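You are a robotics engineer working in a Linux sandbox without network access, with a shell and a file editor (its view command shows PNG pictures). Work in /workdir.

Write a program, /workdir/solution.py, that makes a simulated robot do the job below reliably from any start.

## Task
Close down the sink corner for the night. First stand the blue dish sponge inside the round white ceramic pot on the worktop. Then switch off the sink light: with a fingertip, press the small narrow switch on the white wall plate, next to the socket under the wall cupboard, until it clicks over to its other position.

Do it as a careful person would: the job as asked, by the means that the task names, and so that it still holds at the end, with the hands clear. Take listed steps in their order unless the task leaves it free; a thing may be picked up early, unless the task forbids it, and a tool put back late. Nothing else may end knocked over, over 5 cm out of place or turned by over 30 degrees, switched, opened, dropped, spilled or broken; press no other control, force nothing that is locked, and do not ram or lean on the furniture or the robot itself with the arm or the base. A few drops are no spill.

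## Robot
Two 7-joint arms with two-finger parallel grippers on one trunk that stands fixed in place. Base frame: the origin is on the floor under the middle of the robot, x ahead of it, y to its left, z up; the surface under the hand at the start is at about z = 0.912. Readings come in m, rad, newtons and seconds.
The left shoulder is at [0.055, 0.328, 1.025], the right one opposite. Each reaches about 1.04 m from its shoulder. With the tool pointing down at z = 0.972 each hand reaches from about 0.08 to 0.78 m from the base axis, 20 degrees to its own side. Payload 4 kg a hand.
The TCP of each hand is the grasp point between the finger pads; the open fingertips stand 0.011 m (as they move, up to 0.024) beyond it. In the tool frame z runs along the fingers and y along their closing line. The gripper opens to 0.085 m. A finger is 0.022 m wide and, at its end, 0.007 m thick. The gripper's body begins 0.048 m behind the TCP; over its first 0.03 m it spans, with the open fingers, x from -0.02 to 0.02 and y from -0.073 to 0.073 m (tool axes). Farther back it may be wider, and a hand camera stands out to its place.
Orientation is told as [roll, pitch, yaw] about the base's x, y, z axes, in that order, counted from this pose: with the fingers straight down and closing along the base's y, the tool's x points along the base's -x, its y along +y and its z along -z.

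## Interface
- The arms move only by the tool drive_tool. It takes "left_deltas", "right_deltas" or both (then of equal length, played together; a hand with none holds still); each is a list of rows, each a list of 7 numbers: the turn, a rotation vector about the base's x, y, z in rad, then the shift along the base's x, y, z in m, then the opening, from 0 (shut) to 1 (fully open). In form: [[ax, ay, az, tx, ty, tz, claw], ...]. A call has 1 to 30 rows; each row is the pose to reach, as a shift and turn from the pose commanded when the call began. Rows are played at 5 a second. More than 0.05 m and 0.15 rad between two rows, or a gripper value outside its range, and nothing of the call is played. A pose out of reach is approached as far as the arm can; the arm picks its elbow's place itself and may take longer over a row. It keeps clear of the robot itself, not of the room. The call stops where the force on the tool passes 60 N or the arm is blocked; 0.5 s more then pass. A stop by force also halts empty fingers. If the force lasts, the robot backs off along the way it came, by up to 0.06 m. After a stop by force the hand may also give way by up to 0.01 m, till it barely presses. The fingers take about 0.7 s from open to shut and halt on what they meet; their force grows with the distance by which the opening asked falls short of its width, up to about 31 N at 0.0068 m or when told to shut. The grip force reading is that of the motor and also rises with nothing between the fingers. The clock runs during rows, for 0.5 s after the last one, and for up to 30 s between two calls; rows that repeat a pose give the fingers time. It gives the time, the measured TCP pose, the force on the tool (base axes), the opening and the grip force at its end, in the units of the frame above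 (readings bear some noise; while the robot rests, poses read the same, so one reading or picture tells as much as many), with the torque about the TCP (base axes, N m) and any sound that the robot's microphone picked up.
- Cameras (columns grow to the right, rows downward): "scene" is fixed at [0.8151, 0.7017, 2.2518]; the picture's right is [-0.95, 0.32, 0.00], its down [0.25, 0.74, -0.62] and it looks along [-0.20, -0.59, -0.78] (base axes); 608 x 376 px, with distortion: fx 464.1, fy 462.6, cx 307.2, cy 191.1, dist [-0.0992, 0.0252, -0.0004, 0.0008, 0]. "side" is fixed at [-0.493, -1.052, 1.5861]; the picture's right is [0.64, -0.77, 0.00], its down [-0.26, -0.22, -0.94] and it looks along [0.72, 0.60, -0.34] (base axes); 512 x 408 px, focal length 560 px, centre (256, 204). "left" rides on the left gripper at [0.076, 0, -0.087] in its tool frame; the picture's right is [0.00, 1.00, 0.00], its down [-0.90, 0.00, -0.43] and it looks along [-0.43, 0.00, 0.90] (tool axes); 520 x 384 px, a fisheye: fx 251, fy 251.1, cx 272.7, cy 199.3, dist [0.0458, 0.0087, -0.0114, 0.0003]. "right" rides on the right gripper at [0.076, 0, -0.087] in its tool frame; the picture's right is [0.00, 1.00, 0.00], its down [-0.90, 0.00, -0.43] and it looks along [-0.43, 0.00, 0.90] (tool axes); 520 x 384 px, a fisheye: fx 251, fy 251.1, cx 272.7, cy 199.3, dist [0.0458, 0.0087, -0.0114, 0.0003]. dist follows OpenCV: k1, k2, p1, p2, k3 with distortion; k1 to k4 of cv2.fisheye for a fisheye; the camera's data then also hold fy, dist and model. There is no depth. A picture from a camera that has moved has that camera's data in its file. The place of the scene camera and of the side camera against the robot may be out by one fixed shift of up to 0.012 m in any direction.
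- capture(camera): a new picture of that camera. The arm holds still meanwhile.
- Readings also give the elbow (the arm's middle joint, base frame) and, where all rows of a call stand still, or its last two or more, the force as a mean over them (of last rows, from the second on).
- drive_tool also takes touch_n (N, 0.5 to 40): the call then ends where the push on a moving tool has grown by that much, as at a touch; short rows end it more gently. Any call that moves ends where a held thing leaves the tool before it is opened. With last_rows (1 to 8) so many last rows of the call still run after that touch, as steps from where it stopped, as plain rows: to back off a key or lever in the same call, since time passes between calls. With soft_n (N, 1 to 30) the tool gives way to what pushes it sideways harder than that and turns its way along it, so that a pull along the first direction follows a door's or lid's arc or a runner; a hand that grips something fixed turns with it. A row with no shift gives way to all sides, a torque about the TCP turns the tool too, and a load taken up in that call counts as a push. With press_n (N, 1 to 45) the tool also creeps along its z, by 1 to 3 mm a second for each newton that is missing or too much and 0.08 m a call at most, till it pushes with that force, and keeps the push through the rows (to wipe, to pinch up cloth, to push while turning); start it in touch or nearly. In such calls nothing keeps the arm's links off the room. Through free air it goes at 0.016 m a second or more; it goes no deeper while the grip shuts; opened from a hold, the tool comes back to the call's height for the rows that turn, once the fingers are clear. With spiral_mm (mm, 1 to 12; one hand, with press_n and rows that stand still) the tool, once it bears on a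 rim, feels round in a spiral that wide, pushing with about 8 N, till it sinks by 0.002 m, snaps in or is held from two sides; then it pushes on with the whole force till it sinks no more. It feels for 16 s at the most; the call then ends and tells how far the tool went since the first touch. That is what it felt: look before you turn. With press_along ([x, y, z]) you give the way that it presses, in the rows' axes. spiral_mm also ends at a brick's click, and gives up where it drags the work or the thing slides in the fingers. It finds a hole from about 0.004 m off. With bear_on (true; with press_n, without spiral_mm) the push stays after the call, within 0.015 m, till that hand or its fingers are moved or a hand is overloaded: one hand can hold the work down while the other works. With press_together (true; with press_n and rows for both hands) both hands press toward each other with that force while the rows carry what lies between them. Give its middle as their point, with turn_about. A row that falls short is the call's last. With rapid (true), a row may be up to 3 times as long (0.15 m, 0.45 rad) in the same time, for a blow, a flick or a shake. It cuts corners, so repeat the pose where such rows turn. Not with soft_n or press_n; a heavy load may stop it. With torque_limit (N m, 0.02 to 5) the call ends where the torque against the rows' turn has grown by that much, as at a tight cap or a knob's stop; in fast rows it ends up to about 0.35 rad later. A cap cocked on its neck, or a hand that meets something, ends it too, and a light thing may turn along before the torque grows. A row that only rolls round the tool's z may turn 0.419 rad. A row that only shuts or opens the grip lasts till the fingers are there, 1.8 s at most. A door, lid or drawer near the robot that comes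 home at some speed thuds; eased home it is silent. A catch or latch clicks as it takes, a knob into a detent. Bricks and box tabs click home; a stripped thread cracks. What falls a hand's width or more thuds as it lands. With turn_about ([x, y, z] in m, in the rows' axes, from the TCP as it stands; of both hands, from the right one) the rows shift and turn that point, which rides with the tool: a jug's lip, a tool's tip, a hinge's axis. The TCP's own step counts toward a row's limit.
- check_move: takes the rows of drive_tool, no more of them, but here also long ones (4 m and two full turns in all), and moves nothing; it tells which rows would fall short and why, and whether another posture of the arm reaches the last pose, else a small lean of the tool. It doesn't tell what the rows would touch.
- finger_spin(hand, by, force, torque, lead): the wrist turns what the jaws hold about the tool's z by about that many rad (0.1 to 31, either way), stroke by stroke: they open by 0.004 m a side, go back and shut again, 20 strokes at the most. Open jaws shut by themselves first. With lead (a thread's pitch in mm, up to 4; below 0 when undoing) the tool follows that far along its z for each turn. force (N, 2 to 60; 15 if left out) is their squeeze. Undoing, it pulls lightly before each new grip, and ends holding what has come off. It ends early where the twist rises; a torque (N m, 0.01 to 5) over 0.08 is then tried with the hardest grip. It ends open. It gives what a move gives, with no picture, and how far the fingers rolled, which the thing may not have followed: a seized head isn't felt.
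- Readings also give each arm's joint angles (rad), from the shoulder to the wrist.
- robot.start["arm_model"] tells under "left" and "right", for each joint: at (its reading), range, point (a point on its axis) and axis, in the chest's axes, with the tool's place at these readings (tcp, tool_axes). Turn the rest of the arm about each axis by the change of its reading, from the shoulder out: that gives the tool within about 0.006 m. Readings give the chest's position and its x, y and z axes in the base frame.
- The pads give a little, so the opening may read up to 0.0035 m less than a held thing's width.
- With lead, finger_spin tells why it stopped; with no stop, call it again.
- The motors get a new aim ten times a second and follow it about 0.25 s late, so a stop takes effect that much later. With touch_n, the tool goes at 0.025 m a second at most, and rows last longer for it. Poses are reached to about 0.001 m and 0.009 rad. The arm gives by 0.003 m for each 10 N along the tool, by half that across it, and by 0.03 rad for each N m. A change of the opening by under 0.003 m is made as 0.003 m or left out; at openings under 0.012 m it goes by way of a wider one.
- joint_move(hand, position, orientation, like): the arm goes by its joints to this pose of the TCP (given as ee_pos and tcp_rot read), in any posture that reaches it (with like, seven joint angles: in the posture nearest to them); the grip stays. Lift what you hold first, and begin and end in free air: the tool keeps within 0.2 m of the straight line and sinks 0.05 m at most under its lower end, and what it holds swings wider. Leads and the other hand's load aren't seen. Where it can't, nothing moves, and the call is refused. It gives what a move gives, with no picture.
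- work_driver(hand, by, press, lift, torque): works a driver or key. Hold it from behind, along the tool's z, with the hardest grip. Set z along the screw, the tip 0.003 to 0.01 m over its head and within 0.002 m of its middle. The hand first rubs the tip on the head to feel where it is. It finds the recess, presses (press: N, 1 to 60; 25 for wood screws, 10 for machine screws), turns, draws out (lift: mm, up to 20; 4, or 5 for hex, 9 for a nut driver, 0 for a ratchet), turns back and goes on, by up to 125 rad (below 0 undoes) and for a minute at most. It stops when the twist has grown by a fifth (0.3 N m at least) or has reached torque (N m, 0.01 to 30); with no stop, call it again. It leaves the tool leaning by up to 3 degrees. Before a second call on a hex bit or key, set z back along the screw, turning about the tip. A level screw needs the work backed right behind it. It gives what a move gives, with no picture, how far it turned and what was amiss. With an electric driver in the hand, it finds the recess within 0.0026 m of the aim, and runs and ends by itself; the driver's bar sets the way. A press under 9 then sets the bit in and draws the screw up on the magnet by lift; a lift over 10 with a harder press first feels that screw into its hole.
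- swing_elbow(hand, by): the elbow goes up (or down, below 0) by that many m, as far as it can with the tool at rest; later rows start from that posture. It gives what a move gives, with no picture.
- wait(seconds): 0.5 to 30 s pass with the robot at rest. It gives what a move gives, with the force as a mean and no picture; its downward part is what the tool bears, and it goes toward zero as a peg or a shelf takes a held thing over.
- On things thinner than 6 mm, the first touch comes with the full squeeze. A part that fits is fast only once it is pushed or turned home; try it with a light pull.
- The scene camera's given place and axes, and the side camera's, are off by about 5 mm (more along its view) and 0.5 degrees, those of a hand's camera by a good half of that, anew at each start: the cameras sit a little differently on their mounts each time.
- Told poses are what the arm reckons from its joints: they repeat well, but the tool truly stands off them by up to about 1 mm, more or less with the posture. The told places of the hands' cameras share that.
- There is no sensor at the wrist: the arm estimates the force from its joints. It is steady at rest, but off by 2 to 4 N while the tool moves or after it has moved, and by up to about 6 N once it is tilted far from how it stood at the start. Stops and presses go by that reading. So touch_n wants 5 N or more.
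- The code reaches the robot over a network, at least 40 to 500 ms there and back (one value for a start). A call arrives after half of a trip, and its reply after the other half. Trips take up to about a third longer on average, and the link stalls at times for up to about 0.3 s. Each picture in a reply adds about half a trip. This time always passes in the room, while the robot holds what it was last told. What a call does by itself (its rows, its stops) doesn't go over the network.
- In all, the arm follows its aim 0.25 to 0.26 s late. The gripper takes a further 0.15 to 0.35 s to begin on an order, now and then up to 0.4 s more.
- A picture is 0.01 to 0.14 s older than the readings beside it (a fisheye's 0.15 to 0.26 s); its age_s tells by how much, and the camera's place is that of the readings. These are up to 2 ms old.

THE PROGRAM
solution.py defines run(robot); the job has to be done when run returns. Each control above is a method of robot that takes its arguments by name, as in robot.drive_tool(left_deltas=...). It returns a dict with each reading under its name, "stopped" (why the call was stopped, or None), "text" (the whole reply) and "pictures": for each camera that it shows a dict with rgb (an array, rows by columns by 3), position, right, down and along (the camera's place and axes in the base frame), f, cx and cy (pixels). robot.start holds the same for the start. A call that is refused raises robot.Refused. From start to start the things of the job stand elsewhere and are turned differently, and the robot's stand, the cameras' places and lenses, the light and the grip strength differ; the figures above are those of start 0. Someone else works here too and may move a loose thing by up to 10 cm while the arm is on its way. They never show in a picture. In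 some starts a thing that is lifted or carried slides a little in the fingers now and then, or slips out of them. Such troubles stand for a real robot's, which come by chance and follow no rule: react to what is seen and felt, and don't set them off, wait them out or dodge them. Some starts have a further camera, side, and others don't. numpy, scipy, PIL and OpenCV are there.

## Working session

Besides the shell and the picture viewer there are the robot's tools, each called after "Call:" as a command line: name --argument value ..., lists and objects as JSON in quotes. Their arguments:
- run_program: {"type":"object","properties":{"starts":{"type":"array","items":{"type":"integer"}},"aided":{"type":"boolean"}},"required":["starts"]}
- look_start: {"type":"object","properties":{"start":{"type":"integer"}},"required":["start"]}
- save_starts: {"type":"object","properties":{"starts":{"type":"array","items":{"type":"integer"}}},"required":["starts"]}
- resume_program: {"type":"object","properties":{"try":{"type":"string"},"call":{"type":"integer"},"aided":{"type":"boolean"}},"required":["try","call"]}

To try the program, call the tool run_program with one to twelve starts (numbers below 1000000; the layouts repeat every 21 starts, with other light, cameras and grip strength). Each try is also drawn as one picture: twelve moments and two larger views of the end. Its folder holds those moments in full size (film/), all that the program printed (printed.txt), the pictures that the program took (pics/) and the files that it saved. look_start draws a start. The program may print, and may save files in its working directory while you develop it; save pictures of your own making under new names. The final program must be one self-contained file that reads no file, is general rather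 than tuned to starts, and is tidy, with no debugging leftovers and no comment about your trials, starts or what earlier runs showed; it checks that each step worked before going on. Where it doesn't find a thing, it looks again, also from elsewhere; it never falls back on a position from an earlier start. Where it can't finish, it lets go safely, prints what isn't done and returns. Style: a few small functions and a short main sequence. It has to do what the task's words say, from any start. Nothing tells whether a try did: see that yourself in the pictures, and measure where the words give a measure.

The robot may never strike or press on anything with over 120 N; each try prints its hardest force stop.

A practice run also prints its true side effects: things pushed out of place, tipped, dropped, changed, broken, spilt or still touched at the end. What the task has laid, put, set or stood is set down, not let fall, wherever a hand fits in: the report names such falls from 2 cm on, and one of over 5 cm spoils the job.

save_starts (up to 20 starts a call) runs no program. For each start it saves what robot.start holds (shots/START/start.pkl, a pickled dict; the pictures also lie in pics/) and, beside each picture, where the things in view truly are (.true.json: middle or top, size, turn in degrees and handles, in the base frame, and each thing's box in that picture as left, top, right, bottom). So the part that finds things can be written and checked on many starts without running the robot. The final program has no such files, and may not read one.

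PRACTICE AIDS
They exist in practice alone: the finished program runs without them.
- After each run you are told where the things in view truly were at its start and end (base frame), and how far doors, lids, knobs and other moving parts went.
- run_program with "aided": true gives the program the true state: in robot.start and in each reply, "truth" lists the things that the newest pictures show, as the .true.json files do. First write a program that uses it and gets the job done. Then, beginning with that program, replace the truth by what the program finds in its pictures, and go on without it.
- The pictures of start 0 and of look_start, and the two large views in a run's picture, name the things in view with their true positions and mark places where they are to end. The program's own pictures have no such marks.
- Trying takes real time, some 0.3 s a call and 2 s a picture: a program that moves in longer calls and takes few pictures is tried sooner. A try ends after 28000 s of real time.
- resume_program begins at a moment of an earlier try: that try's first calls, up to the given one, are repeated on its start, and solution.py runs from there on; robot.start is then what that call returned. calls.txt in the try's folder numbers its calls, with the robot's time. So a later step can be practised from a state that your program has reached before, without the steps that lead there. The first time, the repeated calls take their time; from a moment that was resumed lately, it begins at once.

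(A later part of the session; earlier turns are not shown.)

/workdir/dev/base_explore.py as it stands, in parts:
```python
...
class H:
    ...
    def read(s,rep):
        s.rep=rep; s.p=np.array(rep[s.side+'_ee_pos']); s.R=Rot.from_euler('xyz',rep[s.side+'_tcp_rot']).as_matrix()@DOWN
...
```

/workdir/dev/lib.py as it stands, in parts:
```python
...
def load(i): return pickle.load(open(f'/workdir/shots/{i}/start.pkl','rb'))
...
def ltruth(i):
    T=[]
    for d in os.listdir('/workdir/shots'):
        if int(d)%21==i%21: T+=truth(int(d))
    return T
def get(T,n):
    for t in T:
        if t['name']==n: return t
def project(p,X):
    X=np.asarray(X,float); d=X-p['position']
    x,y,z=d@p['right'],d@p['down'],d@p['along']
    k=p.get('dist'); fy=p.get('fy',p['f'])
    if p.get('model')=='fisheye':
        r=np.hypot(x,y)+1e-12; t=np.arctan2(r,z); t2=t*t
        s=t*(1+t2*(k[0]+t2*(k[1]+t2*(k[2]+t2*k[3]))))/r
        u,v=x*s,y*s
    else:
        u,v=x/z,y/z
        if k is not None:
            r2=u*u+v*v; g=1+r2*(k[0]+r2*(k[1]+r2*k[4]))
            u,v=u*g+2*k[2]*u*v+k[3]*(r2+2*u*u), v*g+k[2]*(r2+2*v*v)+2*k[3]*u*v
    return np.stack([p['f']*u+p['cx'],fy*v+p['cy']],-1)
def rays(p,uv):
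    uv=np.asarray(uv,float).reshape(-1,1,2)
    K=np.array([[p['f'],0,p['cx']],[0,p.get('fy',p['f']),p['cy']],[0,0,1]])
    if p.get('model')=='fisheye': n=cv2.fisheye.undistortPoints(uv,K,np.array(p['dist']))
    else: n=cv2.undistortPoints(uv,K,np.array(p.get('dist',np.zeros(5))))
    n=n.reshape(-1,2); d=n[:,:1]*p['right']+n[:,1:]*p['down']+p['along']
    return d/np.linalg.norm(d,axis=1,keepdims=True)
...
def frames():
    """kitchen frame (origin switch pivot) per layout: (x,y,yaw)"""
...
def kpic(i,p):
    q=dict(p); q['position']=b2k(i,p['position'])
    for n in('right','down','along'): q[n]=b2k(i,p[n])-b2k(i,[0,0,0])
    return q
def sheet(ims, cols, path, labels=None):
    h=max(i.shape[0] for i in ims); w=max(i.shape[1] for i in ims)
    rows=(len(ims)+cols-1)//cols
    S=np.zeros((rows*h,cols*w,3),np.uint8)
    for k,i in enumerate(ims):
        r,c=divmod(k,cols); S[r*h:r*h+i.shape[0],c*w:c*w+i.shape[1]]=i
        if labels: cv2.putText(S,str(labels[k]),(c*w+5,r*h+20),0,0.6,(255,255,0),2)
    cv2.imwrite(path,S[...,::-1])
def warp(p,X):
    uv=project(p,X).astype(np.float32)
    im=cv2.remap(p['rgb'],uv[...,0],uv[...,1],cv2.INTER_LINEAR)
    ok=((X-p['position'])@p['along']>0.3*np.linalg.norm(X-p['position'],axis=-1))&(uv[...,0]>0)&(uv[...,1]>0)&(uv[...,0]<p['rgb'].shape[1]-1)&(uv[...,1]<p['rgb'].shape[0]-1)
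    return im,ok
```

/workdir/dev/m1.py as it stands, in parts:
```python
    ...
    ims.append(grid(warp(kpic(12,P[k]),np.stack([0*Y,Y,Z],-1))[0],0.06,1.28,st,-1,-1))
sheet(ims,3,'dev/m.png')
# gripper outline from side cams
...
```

View /workdir/dev/logA.png

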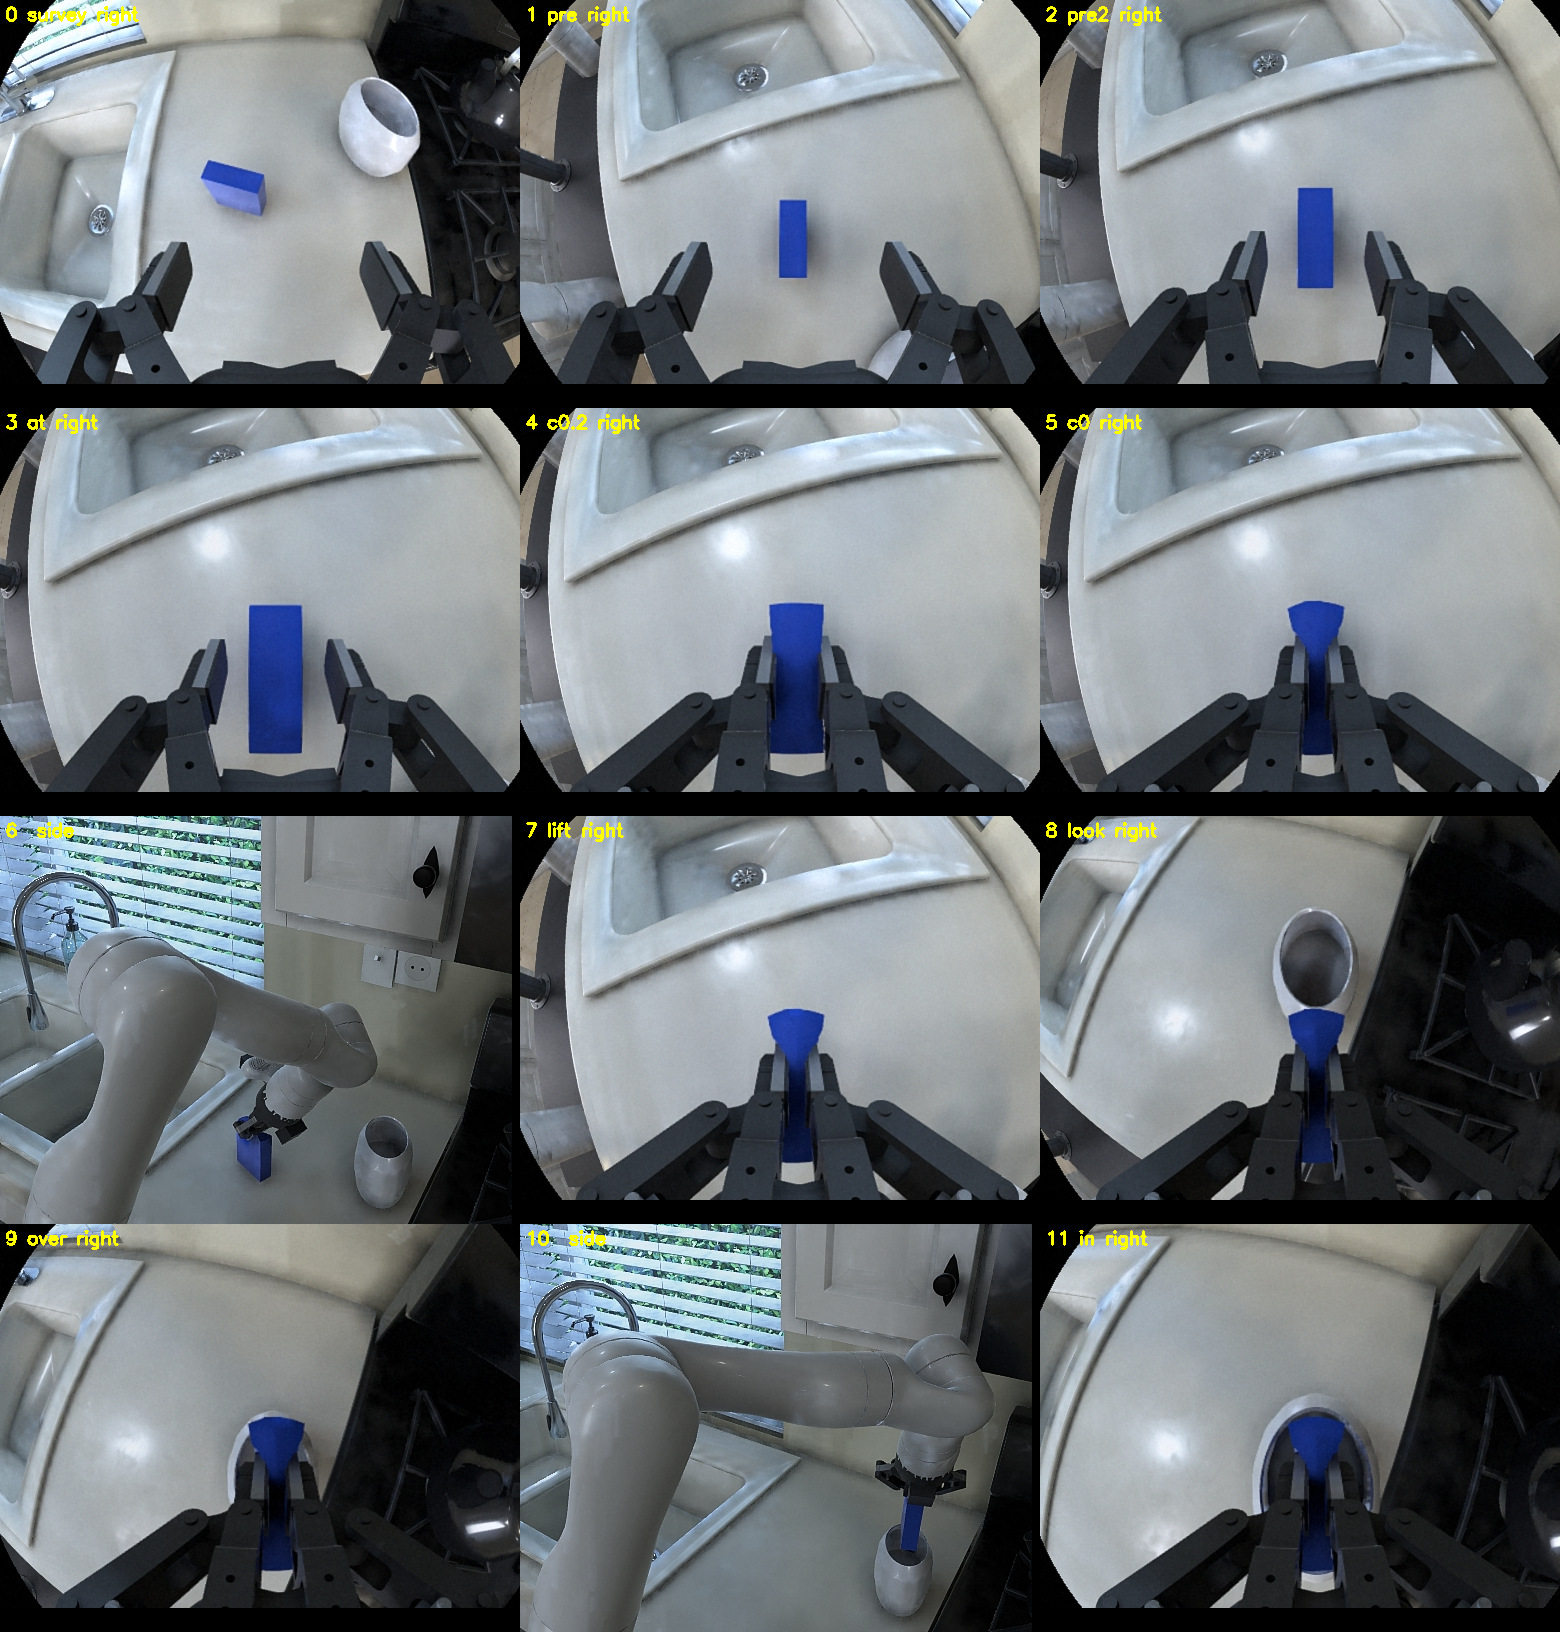

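View /workdir/dev/log.png

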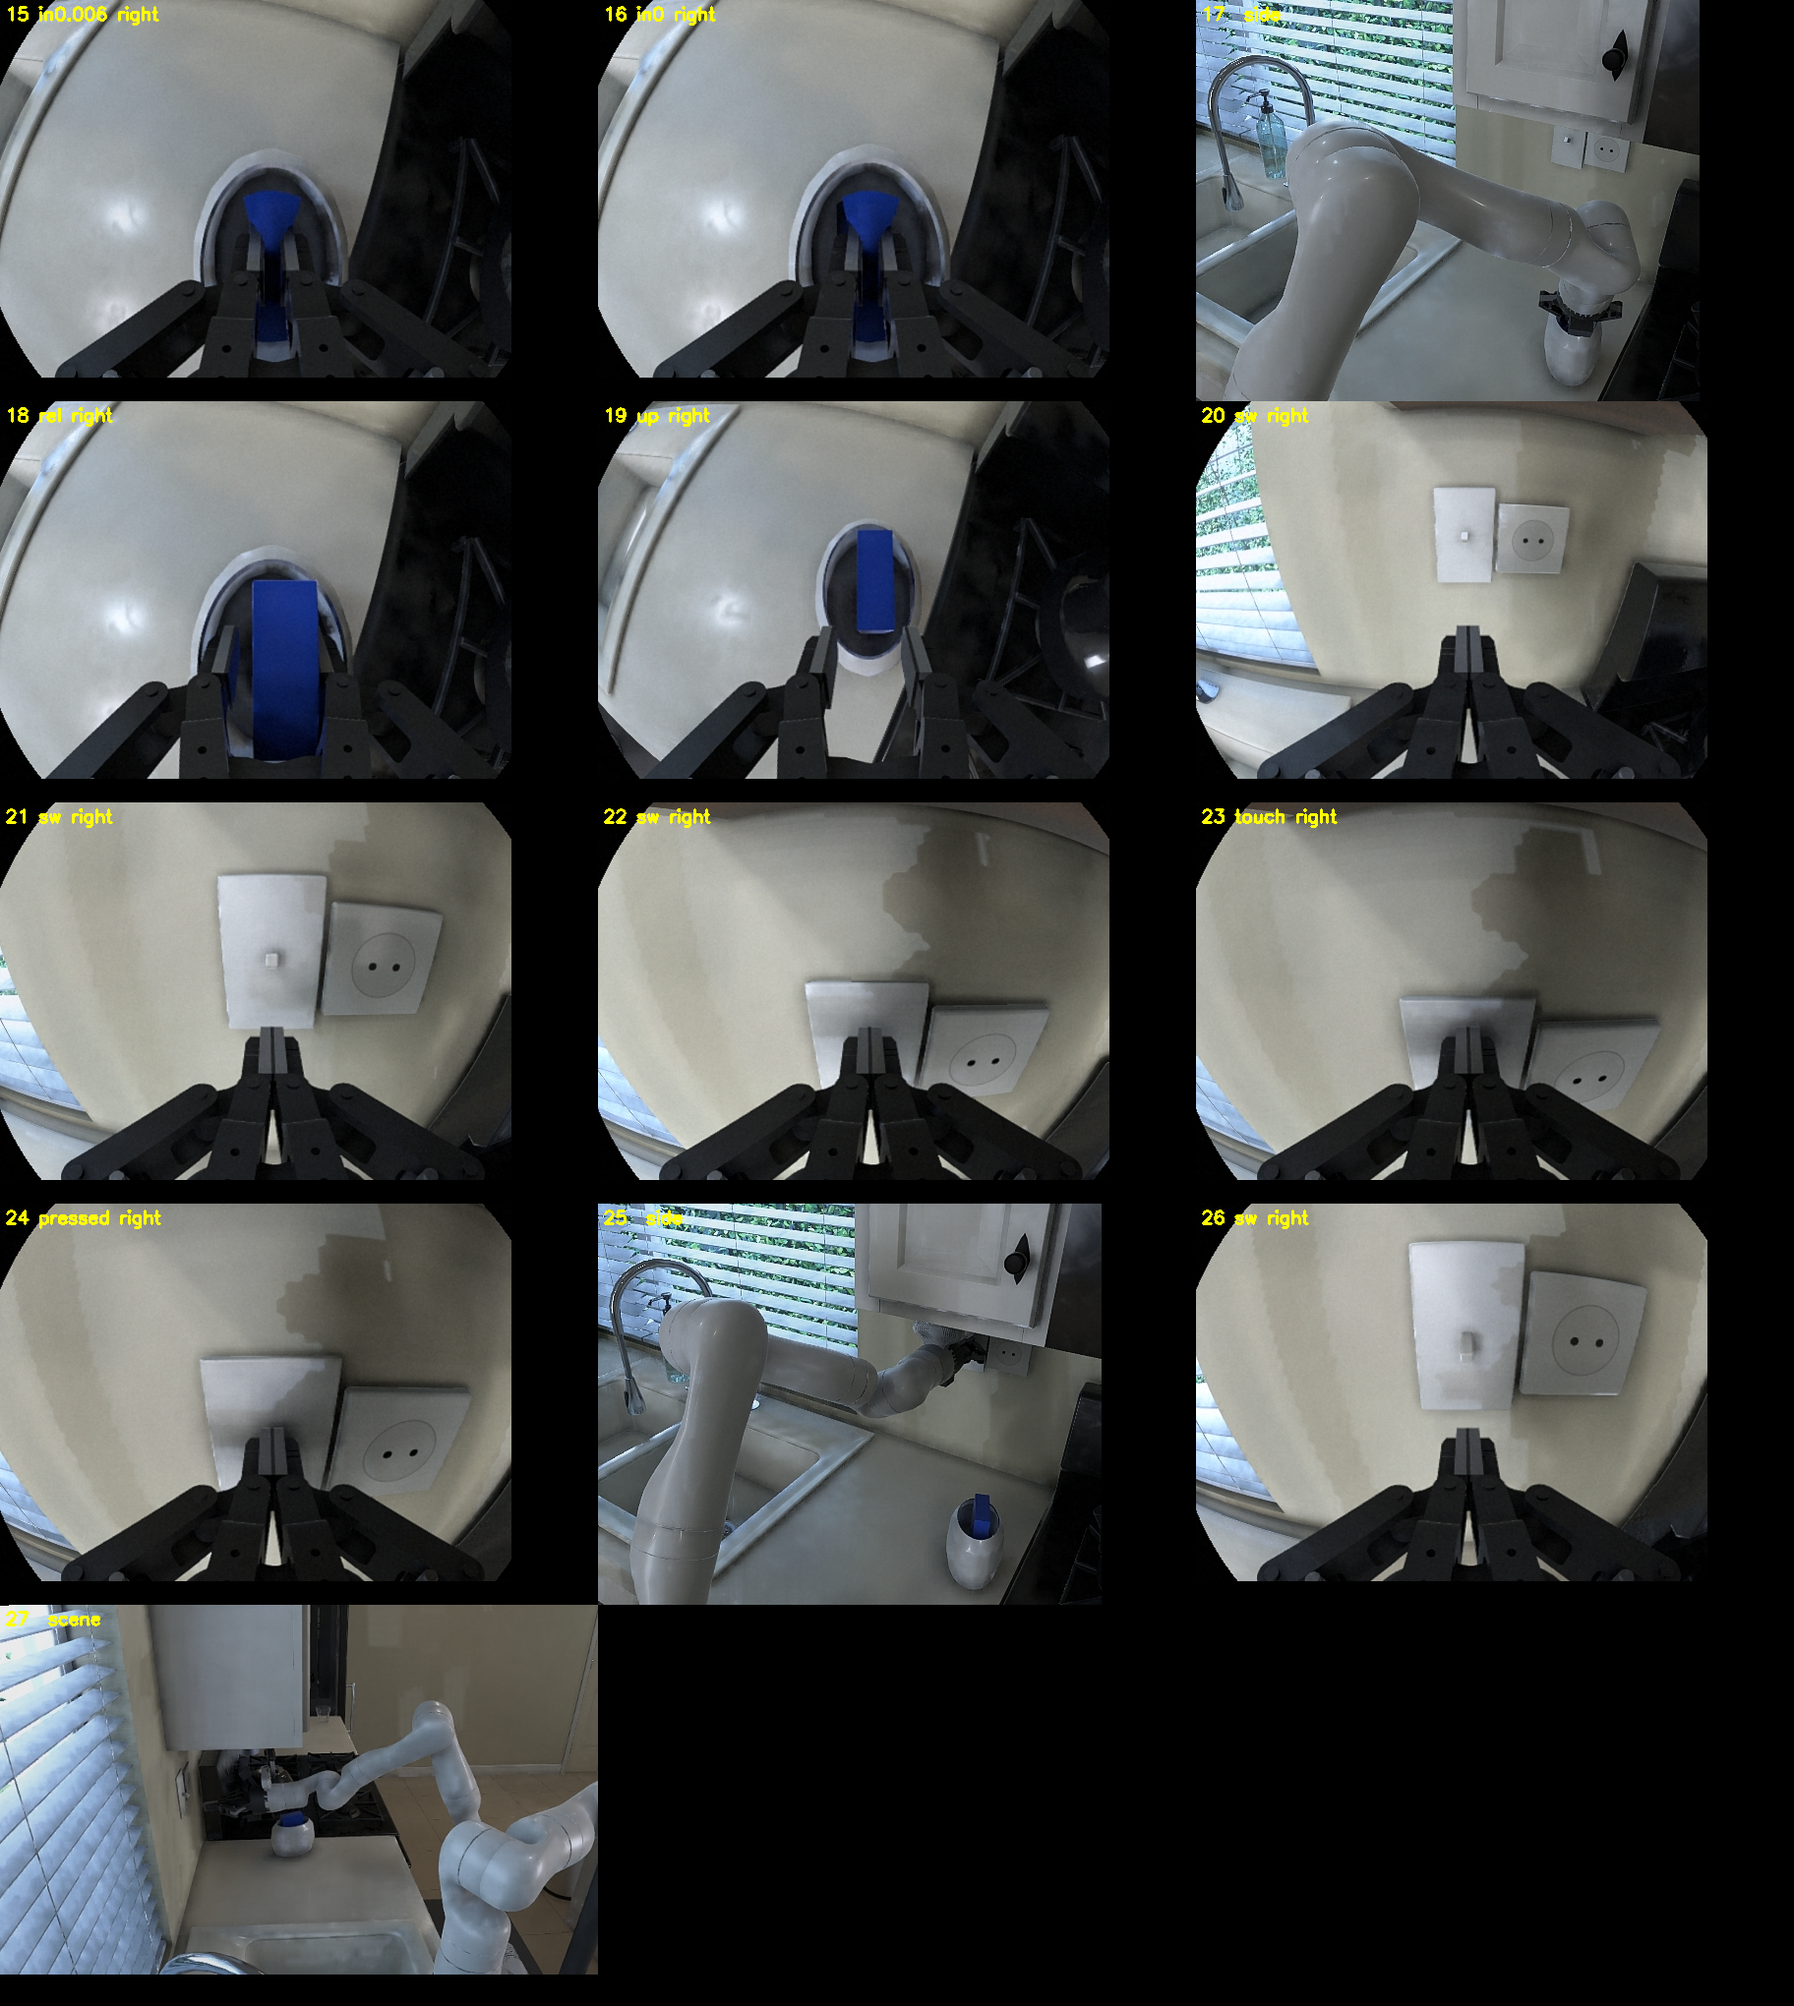

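```bash
cd /workdir; cat > dev/m2.py <<'E'
import sys; sys.path.insert(0,'/workdir/dev')
from lib import *
import warnings; warnings.simplefilter('ignore')
S=[load(i) for i in range(40)]
def prof(X,cams,axis):
    A=[]
    for i,s in enumerate(S):
        for c in cams:
            p=kpic(i,s['pictures'][c]); im,ok=warp(p,X); g=im.astype(np.float32); g[~ok]=np.nan
            A.append(np.nanmedian(g,axis))
    return np.nanmedian(A,0)
for cams in (['scene'],['right','left']):
    print(cams)
    t=np.arange(-0.26,-0.21,0.003); Y,X=np.meshgrid(t,np.arange(-0.6,-0.4,0.01)); print('stove',[(round(a,3),int(b[1])) for a,b in zip(t.tolist(),prof(np.stack([X,Y,0*X+.912],-1),cams,0))])
    t=np.arange(-0.66,-0.61,0.003); X,Y=np.meshgrid(t,np.arange(-0.2,0.6,0.01)); print('front',[(round(a,3),int(b[1])) for a,b in zip(t.tolist(),prof(np.stack([X,Y,0*X+.912],-1),cams,0))])
t=np.arange(-0.02,0.04,0.004); X,Y=np.meshgrid(t,np.arange(-0.18,0.15,0.01)); print('wall',[(round(a,3),b.astype(int).tolist()) for a,b in zip(t.tolist(),prof(np.stack([X,Y,0*X+.912],-1),['scene'],0))])
# sponge size from the close top view
L=pickle.load(open('runs/005_start12/log.pkl','rb'))
for k in (1,2,3):
    p=L[k][2]['pictures']['right']; im=p['rgb'].astype(float); m=(im[...,2]>1.6*im[...,1])&(im[...,2]>70)
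    n,lab,st,_=cv2.connectedComponentsWithStats(m.astype(np.uint8)); j=1+st[1:,4].argmax(); v,u=np.nonzero(lab==j)
    d=rays(p,np.c_[u,v]); P=p['position']+d*((1.004-p['position'][2])/d[:,2:]); print(cv2.minAreaRect((P[:,:2]*1000).astype(np.float32)))
# robot body, base frame
ims=[];st=0.003
for plane in (0,1):
    A=[]
    for s in S:
        for c in('scene','side'):
            p=s['pictures'][c]
            if plane==0: 
                X,Z=np.meshgrid(np.arange(-0.6,0.5,st),np.arange(1.9,0.5,-st)); W=np.stack([X,0*X,Z],-1)
            else:
                X,Y=np.meshgrid(np.arange(-0.6,0.5,st),np.arange(0.7,-0.7,-st)); W=np.stack([X,Y,0*X+0.74],-1)
            im,ok=warp(p,W); im=im.astype(np.float16); im[~ok]=np.nan; A.append(im)
    im=np.clip(np.nan_to_num(np.nanmedian(np.array(A),0)).astype(float)*1.6,0,255).astype(np.uint8); im=cv2.resize(im,None,fx=1.5,fy=1.5)
    for a in np.arange(-0.6,0.5,0.1):
        for k in range(14):
            u,v=int((a+0.6)/st*1.5),int(k*0.1/st*1.5); cv2.circle(im,(u,v),1,(255,0,0),-1)
            cv2.putText(im,f'{a:.1f}',(u,12),0,0.35,(255,0,0)); cv2.putText(im,f'{(1.9 if plane==0 else 0.7)-k*0.1:.1f}',(0,v),0,0.35,(255,0,0))
    ims.append(im)
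sheet(ims,2,'dev/m.png')
E
python3 dev/m2.py
```

```text
['scene']
stove [(-0.26, 17), (-0.257, 18), (-0.254, 20), (-0.251, 22), (-0.248, 23), (-0.245, 26), (-0.242, 35), (-0.239, 47), (-0.236, 77), (-0.233, 102), (-0.23, 111), (-0.227, 112), (-0.224, 119), (-0.221, 119), (-0.218, 120), (-0.215, 121), (-0.212, 121)]
front [(-0.66, 75), (-0.657, 75), (-0.654, 75), (-0.651, 75), (-0.648, 76), (-0.645, 77), (-0.642, 78), (-0.639, 88), (-0.636, 110), (-0.633, 139), (-0.63, 143), (-0.627, 147), (-0.624, 148), (-0.621, 151), (-0.618, 149), (-0.615, 149), (-0.612, 148)]
['right', 'left']
stove [(-0.26, 26), (-0.257, 25), (-0.254, 27), (-0.251, 29), (-0.248, 28), (-0.245, 28), (-0.242, 29), (-0.239, 29), (-0.236, 32), (-0.233, 36), (-0.23, 40), (-0.227, 45), (-0.224, 50), (-0.221, 84), (-0.218, 154), (-0.215, 169), (-0.212, 179)]
front [(-0.66, 124), (-0.657, 137), (-0.654, 142), (-0.651, 144), (-0.648, 148), (-0.645, 163), (-0.642, 184), (-0.639, 191), (-0.636, 196), (-0.633, 210), (-0.63, 208), (-0.627, 207), (-0.624, 203), (-0.621, 204), (-0.618, 202), (-0.615, 201), (-0.612, 203)]
wall [(-0.02, [108, 107, 100]), (-0.016, [106, 105, 98]), (-0.012, [103, 103, 95]), (-0.008, [99, 98, 91]), (-0.004, [96, 95, 89]), (0.0, [96, 95, 88]), (0.004, [101, 98, 89]), (0.008, [103, 102, 94]), (0.012, [108, 105, 94]), (0.016, [117, 116, 103]), (0.02, [126, 125, 110]), (0.024, [131, 128, 113]), (0.028, [133, 129, 115]), (0.032, [133, 131, 117]), (0.036, [135, 134, 119])]
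((490.51458740234375, -314.7895812988281), (67.70868682861328, 23.815397262573242), 73.2423095703125)
((490.9993896484375, -316.0475769042969), (67.81723022460938, 23.839630126953125), 73.48405456542969)
((490.7266845703125, -315.1640319824219), (68.69775390625, 24.34937858581543), 73.26798248291016)
```

View /workdir/dev/m.png

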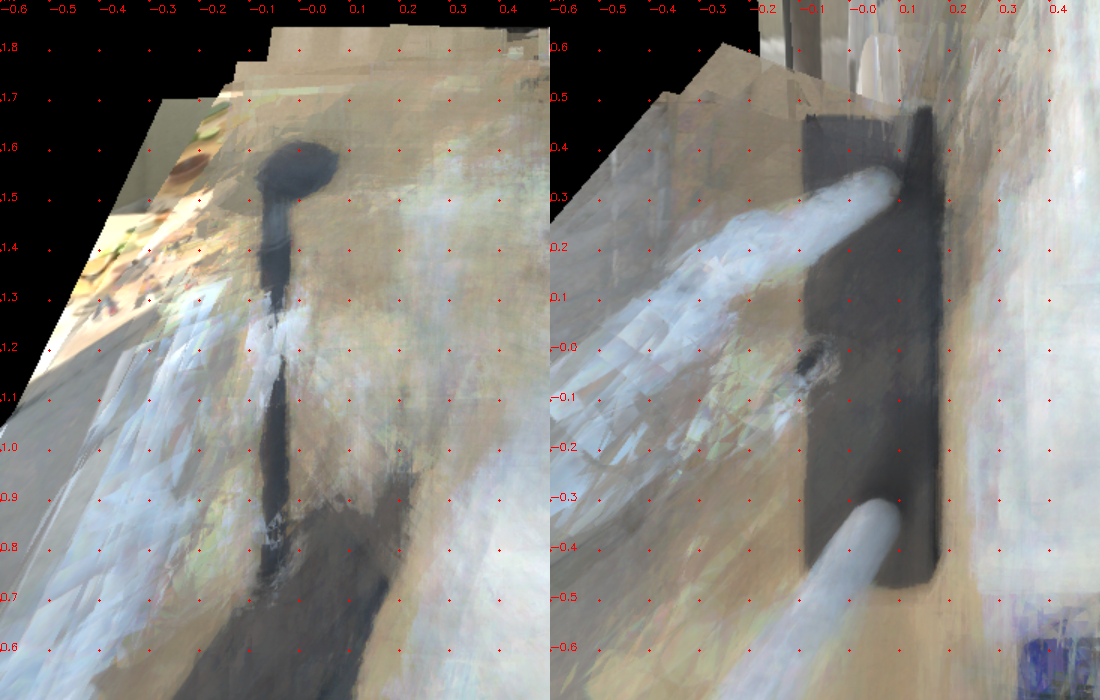

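```bash
cd /workdir; mkdir -p src; cat > src/a_head.py <<'E'
"""Stand the dish sponge in the ceramic pot, then switch the sink light off.

Poses are 4x4 matrices in the base frame. The kitchen frame has its origin on the floor under the
light switch, x into the wall and y towards the sink; where it lies is found in the pictures.
"""
from itertools import product

import cv2
import numpy as np
from scipy import ndimage
from scipy.optimize import least_squares
from scipy.spatial.transform import Rotation

# Sizes of the furniture and of the things, in metres.
WORKTOP_Z = 0.912
WORKTOP_FRONT, STOVE_SIDE, SINK_SIDE = -0.636, -0.236, 0.19
RIM_Z, POT_FLOOR_Z = WORKTOP_Z + 0.104, WORKTOP_Z + 0.036
POT_MOUTH = np.array([0.050, 0.033])
SPONGE = np.array([0.068, 0.024, 0.092])
SWITCH_Z = 1.193
CUBE = np.array(list(product((-0.5, 0.5), repeat=3)))


class Failed(Exception):
    """A step that can't be finished."""


# ---- geometry

def frame(place=(0, 0, 0), rotation=np.eye(3)):
    """Pose from a place and a rotation matrix; both may be arrays of them."""
    place, rotation = np.asarray(place, float), np.asarray(rotation)
    pose = np.zeros(np.broadcast_shapes(place.shape[:-1], rotation.shape[:-2]) + (4, 4))
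    pose[..., :3, :3], pose[..., :3, 3], pose[..., 3, 3] = rotation, place, 1
    return pose


def turn(axes, *angles):
    """Pose turned about its own axes, such as "ZY", by these angles."""
    angles = np.stack(np.broadcast_arrays(*angles), -1)
    matrices = Rotation.from_euler(axes, angles.reshape(-1, len(axes))).as_matrix()
    return frame(rotation=matrices.reshape(angles.shape[:-1] + (3, 3)))


def level(x, y, yaw, z=0.0):
    """Pose that is only turned about the vertical."""
    return frame(np.stack(np.broadcast_arrays(x, y, z), -1)) @ turn("Z", yaw)


def apply(pose, points):
    return points @ np.swapaxes(pose[..., :3, :3], -1, -2) + pose[..., None, :3, 3]


def heading(pose):
    return np.arctan2(pose[1, 0], pose[0, 0])

E
cat > src/b_vision.py <<'E'

# ---- pictures

class View:
    """A picture with its camera."""

    def __init__(self, picture):
        self.picture = picture
        self.eye = np.asarray(picture["position"], float)
        self.axes = np.array([picture[name] for name in ("right", "down", "along")], float)
        self.focal = np.array([picture["f"], picture.get("fy", picture["f"])])
        self.centre = np.array([picture["cx"], picture["cy"]])
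        self.fisheye = picture.get("model") == "fisheye"
        self.dist = np.asarray(picture.get("dist", np.zeros(5)), float)
        rgb = cv2.GaussianBlur(np.asarray(picture["rgb"], np.float32), (0, 0), 0.6)
        red, green, blue = np.moveaxis(np.log(rgb + 10), -1, 0)
        self.blueness = blue - np.maximum(red, green)
        self.light = np.log(rgb.mean(-1) + 10)
        self.light[ndimage.binary_dilation(self.blueness > 0.4, iterations=2)] = np.nan

    def pixels(self, points):
        """Where points appear; NaN for those well outside the lens's field."""
        x, y, z = np.moveaxis(((points - self.eye) @ self.axes.T).astype(np.float32), -1, 0)
        k, off = self.dist.astype(np.float32), np.hypot(x, y) + 1e-9
        if self.fisheye:
            r = np.arctan2(off, z)
            bent = r * np.polyval([k[3], k[2], k[1], k[0], 1], r * r)
        else:
            r = off / np.maximum(z, 1e-3)
            bent = r * np.polyval([k[4], k[1], k[0], 1], r * r)
        scale = np.where(r < (1.05 if self.fisheye else 1.3), bent / off, np.nan)
        return np.stack([x * scale, y * scale], -1) * self.focal + self.centre

    def rays(self, pixels):
        undistort = cv2.fisheye.undistortPoints if self.fisheye else cv2.undistortPoints
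        flat = undistort(((pixels - self.centre) / self.focal)[:, None], np.eye(3), self.dist)[:, 0]
        rays = np.c_[flat, np.ones(len(flat))] @ self.axes
        return rays / np.linalg.norm(rays, axis=1, keepdims=True)

    def brightness(self, points):
        """Log brightness at points; NaN where they aren't shown."""
        u, v = np.moveaxis(np.nan_to_num(self.pixels(points), nan=-9), -1, 0)
        return ndimage.map_coordinates(self.light, [v, u], order=1, cval=np.nan)


def contrast(views, poses, bright, dark, full):
    """For each pose, how well the points "bright" outshine their partners "dark" (-1 to 1)."""
    bright, dark = apply(poses, bright), apply(poses, dark)
    steps = [np.tanh((view.brightness(bright) - view.brightness(dark)) / full) for view in views]
    return np.nan_to_num(steps).mean((0, -1))


def search(score, middle, span, step, stages):
    """Three parameters with the best score(a, b, c, stage), on ever finer grids, and that score."""
    middle, span, step = (np.array(value, float) for value in (middle, span, step))
    for stage in range(stages):
        counts = np.round(span / step).astype(int)
        grid = middle + step * np.array(list(product(*(range(-n, n + 1) for n in counts))))
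        scores = np.concatenate([score(*part.T, stage) for part in np.array_split(grid, len(grid) // 4000 + 1)])
        middle, span, step = grid[scores.argmax()], step * 5 / 3, step / 3
    return middle, scores.max()


def line(start, end, outward, count):
    """Points along an edge, each with the direction to its darker side."""
    return np.c_[np.linspace(start, end, count), np.tile(outward, (count, 1))]


def find_kitchen(views):
    """Kitchen frame, from the edges of the worktop and of the wall cupboard; None if they don't show."""
    edges = np.r_[line((WORKTOP_FRONT + 0.02, STOVE_SIDE, WORKTOP_Z), (-0.02, STOVE_SIDE, WORKTOP_Z), (0, -1, 0), 24),
                  line((WORKTOP_FRONT, STOVE_SIDE + 0.02, WORKTOP_Z), (WORKTOP_FRONT, 0.4, WORKTOP_Z), (-1, 0, 0), 24),
                  line((-0.30, 0.09, 1.355), (-0.06, 0.09, 1.355), (0, 0, -1), 8)]

    def score(x, y, yaw, stage):
        across = edges[:, 3:] * (0.025, 0.012, 0.006)[stage]
        return contrast(views, level(x, y, yaw), edges[:, :3] - across, edges[:, :3] + across, 0.5)

    best, quality = search(score, (0.95, -0.1, 0), (0.3, 0.8, 0.3), (0.025, 0.025, 0.05), 3)
    return level(*best) if quality > 0.3 else None, quality


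def find_pot(views, around, span):
    """Pose of the pot's mouth, a dark oval in a bright rim, within span of the pose around."""
    angles = np.linspace(0, 2 * np.pi, 32, endpoint=False)
    ring = np.c_[np.cos(angles), np.sin(angles), 0 * angles]

    def score(x, y, yaw, stage):
        rim, inside = (ring * np.append(POT_MOUTH + d, 0) for d in (0.002, (-0.010, -0.006, -0.005)[stage]))
        return contrast(views, around @ level(x, y, yaw), rim, inside, 0.25)

    best, quality = search(score, (0, 0, 0), (*span, 1.5), (0.007, 0.007, 0.3), 3)
    return around @ level(*best), quality


def blue_patch(view, kitchen):
    """Rays to the outline of the largest deep blue patch over the worktop, or None."""
    seeds = ndimage.binary_opening(view.blueness > 0.5)
    labels, count = ndimage.label(seeds)
    for index in np.argsort(-np.bincount(labels[seeds], minlength=count + 1))[:min(count, 8)]:
        core = labels == index
        ray = view.rays(np.argwhere(core).mean(0)[None, ::-1])
        x, y, _ = apply(np.linalg.inv(kitchen), view.eye + ray * (0.97 - view.eye[2]) / ray[0, 2])[0]
        if core.sum() > 20 and ray[0, 2] < 0 and -0.8 < x < 0.03 and -0.5 < y < 0.5:
            patch = ndimage.binary_propagation(core, mask=view.blueness > 0.3)
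            outline = patch & ~ndimage.binary_erosion(patch)
            return view.rays(np.argwhere(outline)[:, ::-1].astype(float))
    return None


def outline_errors(view, rays, pose):
    """By how many metres the sponge at this pose would stick out of the seen outline, all round."""
    axis = rays.mean(0) / np.linalg.norm(rays.mean(0))
    side = np.cross(view.axes[1], axis)
    side /= np.linalg.norm(side)
    angles = np.linspace(0, 2 * np.pi, 24, endpoint=False)[:, None]
    around = np.cos(angles) * side + np.sin(angles) * np.cross(axis, side)
    model, seen = (((p / (p @ axis)[:, None]) @ around.T).max(0) for p in (apply(pose, CUBE * SPONGE) - view.eye, rays))
    return (model - seen) * np.linalg.norm(pose[:3, 3] - view.eye)


def fit_sponge(view, rays, floor, rest):
    """Pose of the sponge resting on this floor in this attitude that best fills the outline, and its misfit."""
    z = floor + np.abs(rest[2, :3]) @ SPONGE / 2
    ray = rays.mean(0)
    x, y, _ = view.eye + ray * (z - view.eye[2]) / ray[2]
    fits = [least_squares(lambda p: outline_errors(view, rays, level(*p, z) @ rest), (x, y, yaw),
                          loss="soft_l1", f_scale=0.002, x_scale=(1, 1, 25))
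            for yaw in np.arange(0.1, np.pi, np.pi / 4)]
    best = min(fits, key=lambda fit: fit.cost)
    return level(*best.x, z) @ rest, np.sqrt(np.mean(best.fun ** 2))
E
cat > dev/t1.py <<'E'
import sys,time; sys.path.insert(0,'/workdir/dev')
import lib, numpy as np
exec(open('/workdir/src/a_head.py').read()+open('/workdir/src/b_vision.py').read())
def wrap(a,p=np.pi): return (a+p/2)%p-p/2
for i in range(40):
    s=lib.load(i); T=lib.ltruth(i); v=View(s['pictures']['scene']); t=time.time()
    K,q=find_kitchen([v]); F=lib.frames()[i%21]; Kt=level(*F)
    if K is None: print(i,'no kitchen',q); continue
    c=np.array([[-0.33,0,0]]); ek=(apply(K,c)-apply(Kt,c))[0,:2]*1000
    t1=time.time()
    P,qp=find_pot([v],K@frame((-0.32,-0.02,RIM_Z)),(0.30,0.21)); pt=lib.get(T,'sponge pot')
    ep=((P[:2,3]-pt.get('top',pt.get('centre'))[:2])*1000).round() if pt else P[:2,3].round(3); ea=np.degrees(wrap(heading(P)-np.radians(pt['yaw']))) if pt else np.degrees(heading(P))
    t2=time.time()
    r=blue_patch(v,K); sp=lib.get(T,'dish sponge'); C=np.array(sp['corners'])[:,:2]; d=np.linalg.svd(C-C.mean(0))[2][0]
    if r is not None:
        R=[fit_sponge(v,r,WORKTOP_Z,rest) for rest in(np.eye(4),turn('X',np.pi/2),turn('Y',np.pi/2))]; S=R[0][0]
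        ss=f"{((S[:2,3]-sp['centre'][:2])*1000).round()} {np.degrees(wrap(heading(S)-np.arctan2(d[1],d[0]))):.0f} mis {[round(float(x[1])*1000,1) for x in R]}"
    else: ss=None
    print(i,f'K {ek.round()} {np.degrees(wrap(heading(K)-F[2])):.1f} q{q:.2f} | pot {ep} {ea:.0f} q{qp:.2f} | sp',ss,f'| t {t1-t:.1f} {t2-t1:.1f} {time.time()-t2:.1f}')
E
python3 dev/t1.py
```

```text
0 K [-5.  2.] 0.1 q0.86 | pot [ 0.518 -0.628] -78 q0.72 | sp [ -9. -18.] 2 mis [2.2, 11.6, 2.5] | t 0.3 0.4 0.1
1 K [16.  8.] -1.1 q0.57 | pot [ 0.883 -0.052] -47 q0.82 | sp [14.  1.] -0 mis [1.6, 9.1, 5.7] | t 0.2 0.3 0.1
2 K [  7. -13.] -0.4 q0.72 | pot [ -19. -145.] -34 q0.65 | sp [  3. -30.] 5 mis [2.2, 12.1, 6.0] | t 0.2 0.3 0.1
3 K [ -6. -11.] -0.4 q0.71 | pot [ -4. -20.] -3 q0.87 | sp [ -5. -28.] -1 mis [2.3, 12.6, 3.1] | t 0.2 0.3 0.1
4 K [-5. -4.] 0.2 q0.82 | pot [-11. -14.] 1 q0.92 | sp [ -8. -11.] -30 mis [6.3, 5.1, 7.9] | t 0.2 0.3 0.1
5 K [  7. -16.] -0.0 q0.82 | pot [0.874 0.085] 17 q0.83 | sp [  6. -31.] -2 mis [1.6, 1.6, 7.2] | t 0.2 0.4 0.1
6 K [-6.  5.] -0.3 q0.71 | pot [-3. -7.] -5 q0.78 | sp [-4. -9.] 7 mis [4.0, 9.5, 3.1] | t 0.2 0.3 0.1
7 K [ 7. -1.] 0.6 q0.82 | pot [ 9. -8.] 2 q0.83 | sp [  4. -19.] -8 mis [4.3, 10.8, 2.7] | t 0.2 0.4 0.1
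8 K [7. 6.] 0.9 q0.76 | pot [-125.  -83.] 5 q0.76 | sp [ 2. -8.] 5 mis [3.7, 3.3, 7.5] | t 0.2 0.4 0.1
9 K [ 1. -4.] -0.4 q0.86 | pot [  3. -13.] -1 q0.93 | sp [  1. -13.] -1 mis [1.5, 7.4, 4.9] | t 0.2 0.4 0.1
10 K [  3. -16.] 0.3 q0.86 | pot [ -1. -25.] 1 q0.89 | sp [  2. -32.] -4 mis [0.9, 11.0, 3.6] | t 0.2 0.4 0.1
11 K [-15. -23.] 0.1 q0.78 | pot [-272.  -49.] 8 q0.70 | sp [-14. -36.] -3 mis [1.2, 6.9, 6.1] | t 0.2 0.4 0.1
12 K [-5. 25.] 0.6 q0.72 | pot [-115.   76.] -35 q0.61 | sp [-7.  7.] 3 mis [2.9, 12.9, 1.5] | t 0.2 0.4 0.1
13 K [ 6. 10.] 0.3 q0.93 | pot [ 1. -2.] -2 q0.86 | sp [ 2. -4.] -4 mis [3.5, 11.4, 4.9] | t 0.2 0.3 0.1
14 K [5. 0.] 0.4 q0.73 | pot [-338.  -84.] -87 q0.72 | sp [  5. -11.] -0 mis [2.9, 13.1, 3.3] | t 0.2 0.4 0.1
15 K [-8. 11.] -0.3 q0.82 | pot [290. -94.] 88 q0.62 | sp [-9. -2.] -2 mis [2.8, 12.7, 2.5] | t 0.2 0.3 0.1
16 K [-112.   -3.] -0.9 q0.52 | pot [  3. -15.] 5 q0.79 | sp [  1. -13.] 1 mis [1.2, 8.7, 4.1] | t 0.2 0.3 0.1
17 K [2. 8.] 0.0 q0.92 | pot [-112. -225.] 42 q0.69 | sp [ 0. -0.] 0 mis [2.9, 1.3, 7.7] | t 0.2 0.3 0.1
18 K [-2. -3.] -0.3 q0.84 | pot [  7. -10.] -1 q0.91 | sp [ -3. -15.] -1 mis [2.2, 4.0, 7.0] | t 0.2 0.3 0.1
19 K [  5. -20.] 1.0 q0.74 | pot [  3. -24.] 2 q0.93 | sp [  7. -38.] -2 mis [2.1, 7.9, 5.7] | t 0.2 0.3 0.1
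20 K [  7. -20.] -0.2 q0.92 | pot [  9. -26.] 1 q0.88 | sp [  5. -26.] -6 mis [4.2, 11.6, 2.6] | t 0.2 0.4 0.1
21 K [6. 5.] 0.5 q0.80 | pot [ 0.539 -0.645] -75 q0.60 | sp [ -1. -18.] 2 mis [2.0, 13.4, 3.9] | t 0.2 0.3 0.1
22 K [-70.  -3.] -1.1 q0.67 | pot [ 0.397 -0.024] -25 q0.78 | sp [-15.  -9.] -4 mis [1.7, 6.3, 4.8] | t 0.2 0.3 0.1
23 K [ 16. -17.] 1.2 q0.78 | pot [ -17. -103.] -78 q0.61 | sp [ 15. -31.] -3 mis [2.2, 4.4, 6.0] | t 0.2 0.3 0.1
24 K [-6.  9.] -0.1 q0.86 | pot [-8. -4.] -4 q0.87 | sp [-10. -10.] -0 mis [1.1, 11.9, 1.2] | t 0.2 0.4 0.1
25 K [ -7. -35.] -0.8 q0.70 | pot [  7. -38.] 4 q0.78 | sp [ -6. -42.] 2 mis [2.9, 7.3, 6.9] | t 0.2 0.4 0.1
26 K [1. 3.] -0.0 q0.78 | pot [0.867 0.101] 17 q0.87 | sp [ -0. -12.] -1 mis [1.1, 1.8, 7.1] | t 0.2 0.4 0.1
27 K [-0. -6.] 0.7 q0.77 | pot [-119. -212.] 46 q0.63 | sp [  2. -20.] 6 mis [3.0, 9.2, 3.1] | t 0.2 0.3 0.1
28 K [ -7. -20.] -0.3 q0.81 | pot [  1. -27.] -1 q0.89 | sp [-10. -34.] -6 mis [2.0, 11.2, 1.4] | t 0.2 0.4 0.1
29 K [7. 7.] 1.2 q0.64 | pot [-113.   -5.] -85 q0.59 | sp [ 2. -9.] -2 mis [3.7, 8.6, 8.0] | t 0.2 0.4 0.1
30 K [ 7. 20.] 0.2 q0.87 | pot [2. 8.] -2 q0.97 | sp [2. 6.] -2 mis [2.5, 8.7, 6.3] | t 0.2 0.3 0.1
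31 K [-5. -1.] -0.3 q0.87 | pot [ -5. -14.] -1 q0.91 | sp [ -5. -21.] -1 mis [1.5, 12.0, 2.5] | t 0.2 0.4 0.1
32 K [ -5. -18.] 0.7 q0.74 | pot [-36. -86.] -3 q0.67 | sp [ -3. -27.] -3 mis [0.8, 8.2, 4.5] | t 0.2 0.4 0.1
33 K [ -2. -11.] 0.9 q0.84 | pot [ -1. -23.] -1 q0.74 | sp [ -1. -24.] 2 mis [3.2, 13.3, 1.4] | t 0.2 0.4 0.1
34 K [-3. 10.] -0.3 q0.90 | pot [ 0. -3.] 1 q0.85 | sp [-4. -1.] -4 mis [2.4, 11.1, 3.1] | t 0.2 0.4 0.1
35 K [-1. -1.] 0.0 q0.69 | pot [-86. -12.] 13 q0.63 | sp [ -1. -28.] 2 mis [9.7, 13.1, 8.6] | t 0.2 0.4 0.1
36 K [-11.  15.] 0.0 q0.82 | pot [ -6. -78.] 58 q0.59 | sp [-9. -3.] 3 mis [3.9, 13.2, 2.1] | t 0.2 0.4 0.1
37 K [-34.  -4.] -0.3 q0.65 | pot [ 11. -13.] -2 q0.82 | sp [  9. -13.] 1 mis [1.8, 10.1, 5.2] | t 0.2 0.3 0.1
38 K [2. 1.] -1.5 q0.76 | pot [ 355. -266.] -24 q0.83 | sp [ 1. -8.] -2 mis [2.8, 7.7, 7.6] | t 0.3 0.4 0.1
39 K [ 9. -8.] 0.0 q0.89 | pot [ 13. -15.] -0 q0.92 | sp [  9. -21.] -4 mis [3.0, 9.7, 6.2] | t 0.2 0.3 0.1
```

```bash
cd /workdir; cat > dev/t2.py <<'E'
import sys,time; sys.path.insert(0,'/workdir/dev')
import lib, numpy as np
ims=[];ids=[1,2,8,11,12,14,15,17,22,23,27,29,32,35,36,38,16,37]
for i in ids:
    p=lib.kpic(i,lib.load(i)['pictures']['scene']); st=0.0025
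    X,Y=np.meshgrid(np.arange(0.03,-0.72,-st),np.arange(-0.35,0.3,st))
    ims.append(lib.warp(p,np.stack([X,Y,0*X+1.016],-1))[0])
lib.sheet(ims,6,'dev/m.png',ids)
E
python3 dev/t2.py
```

```text
(no output)
```

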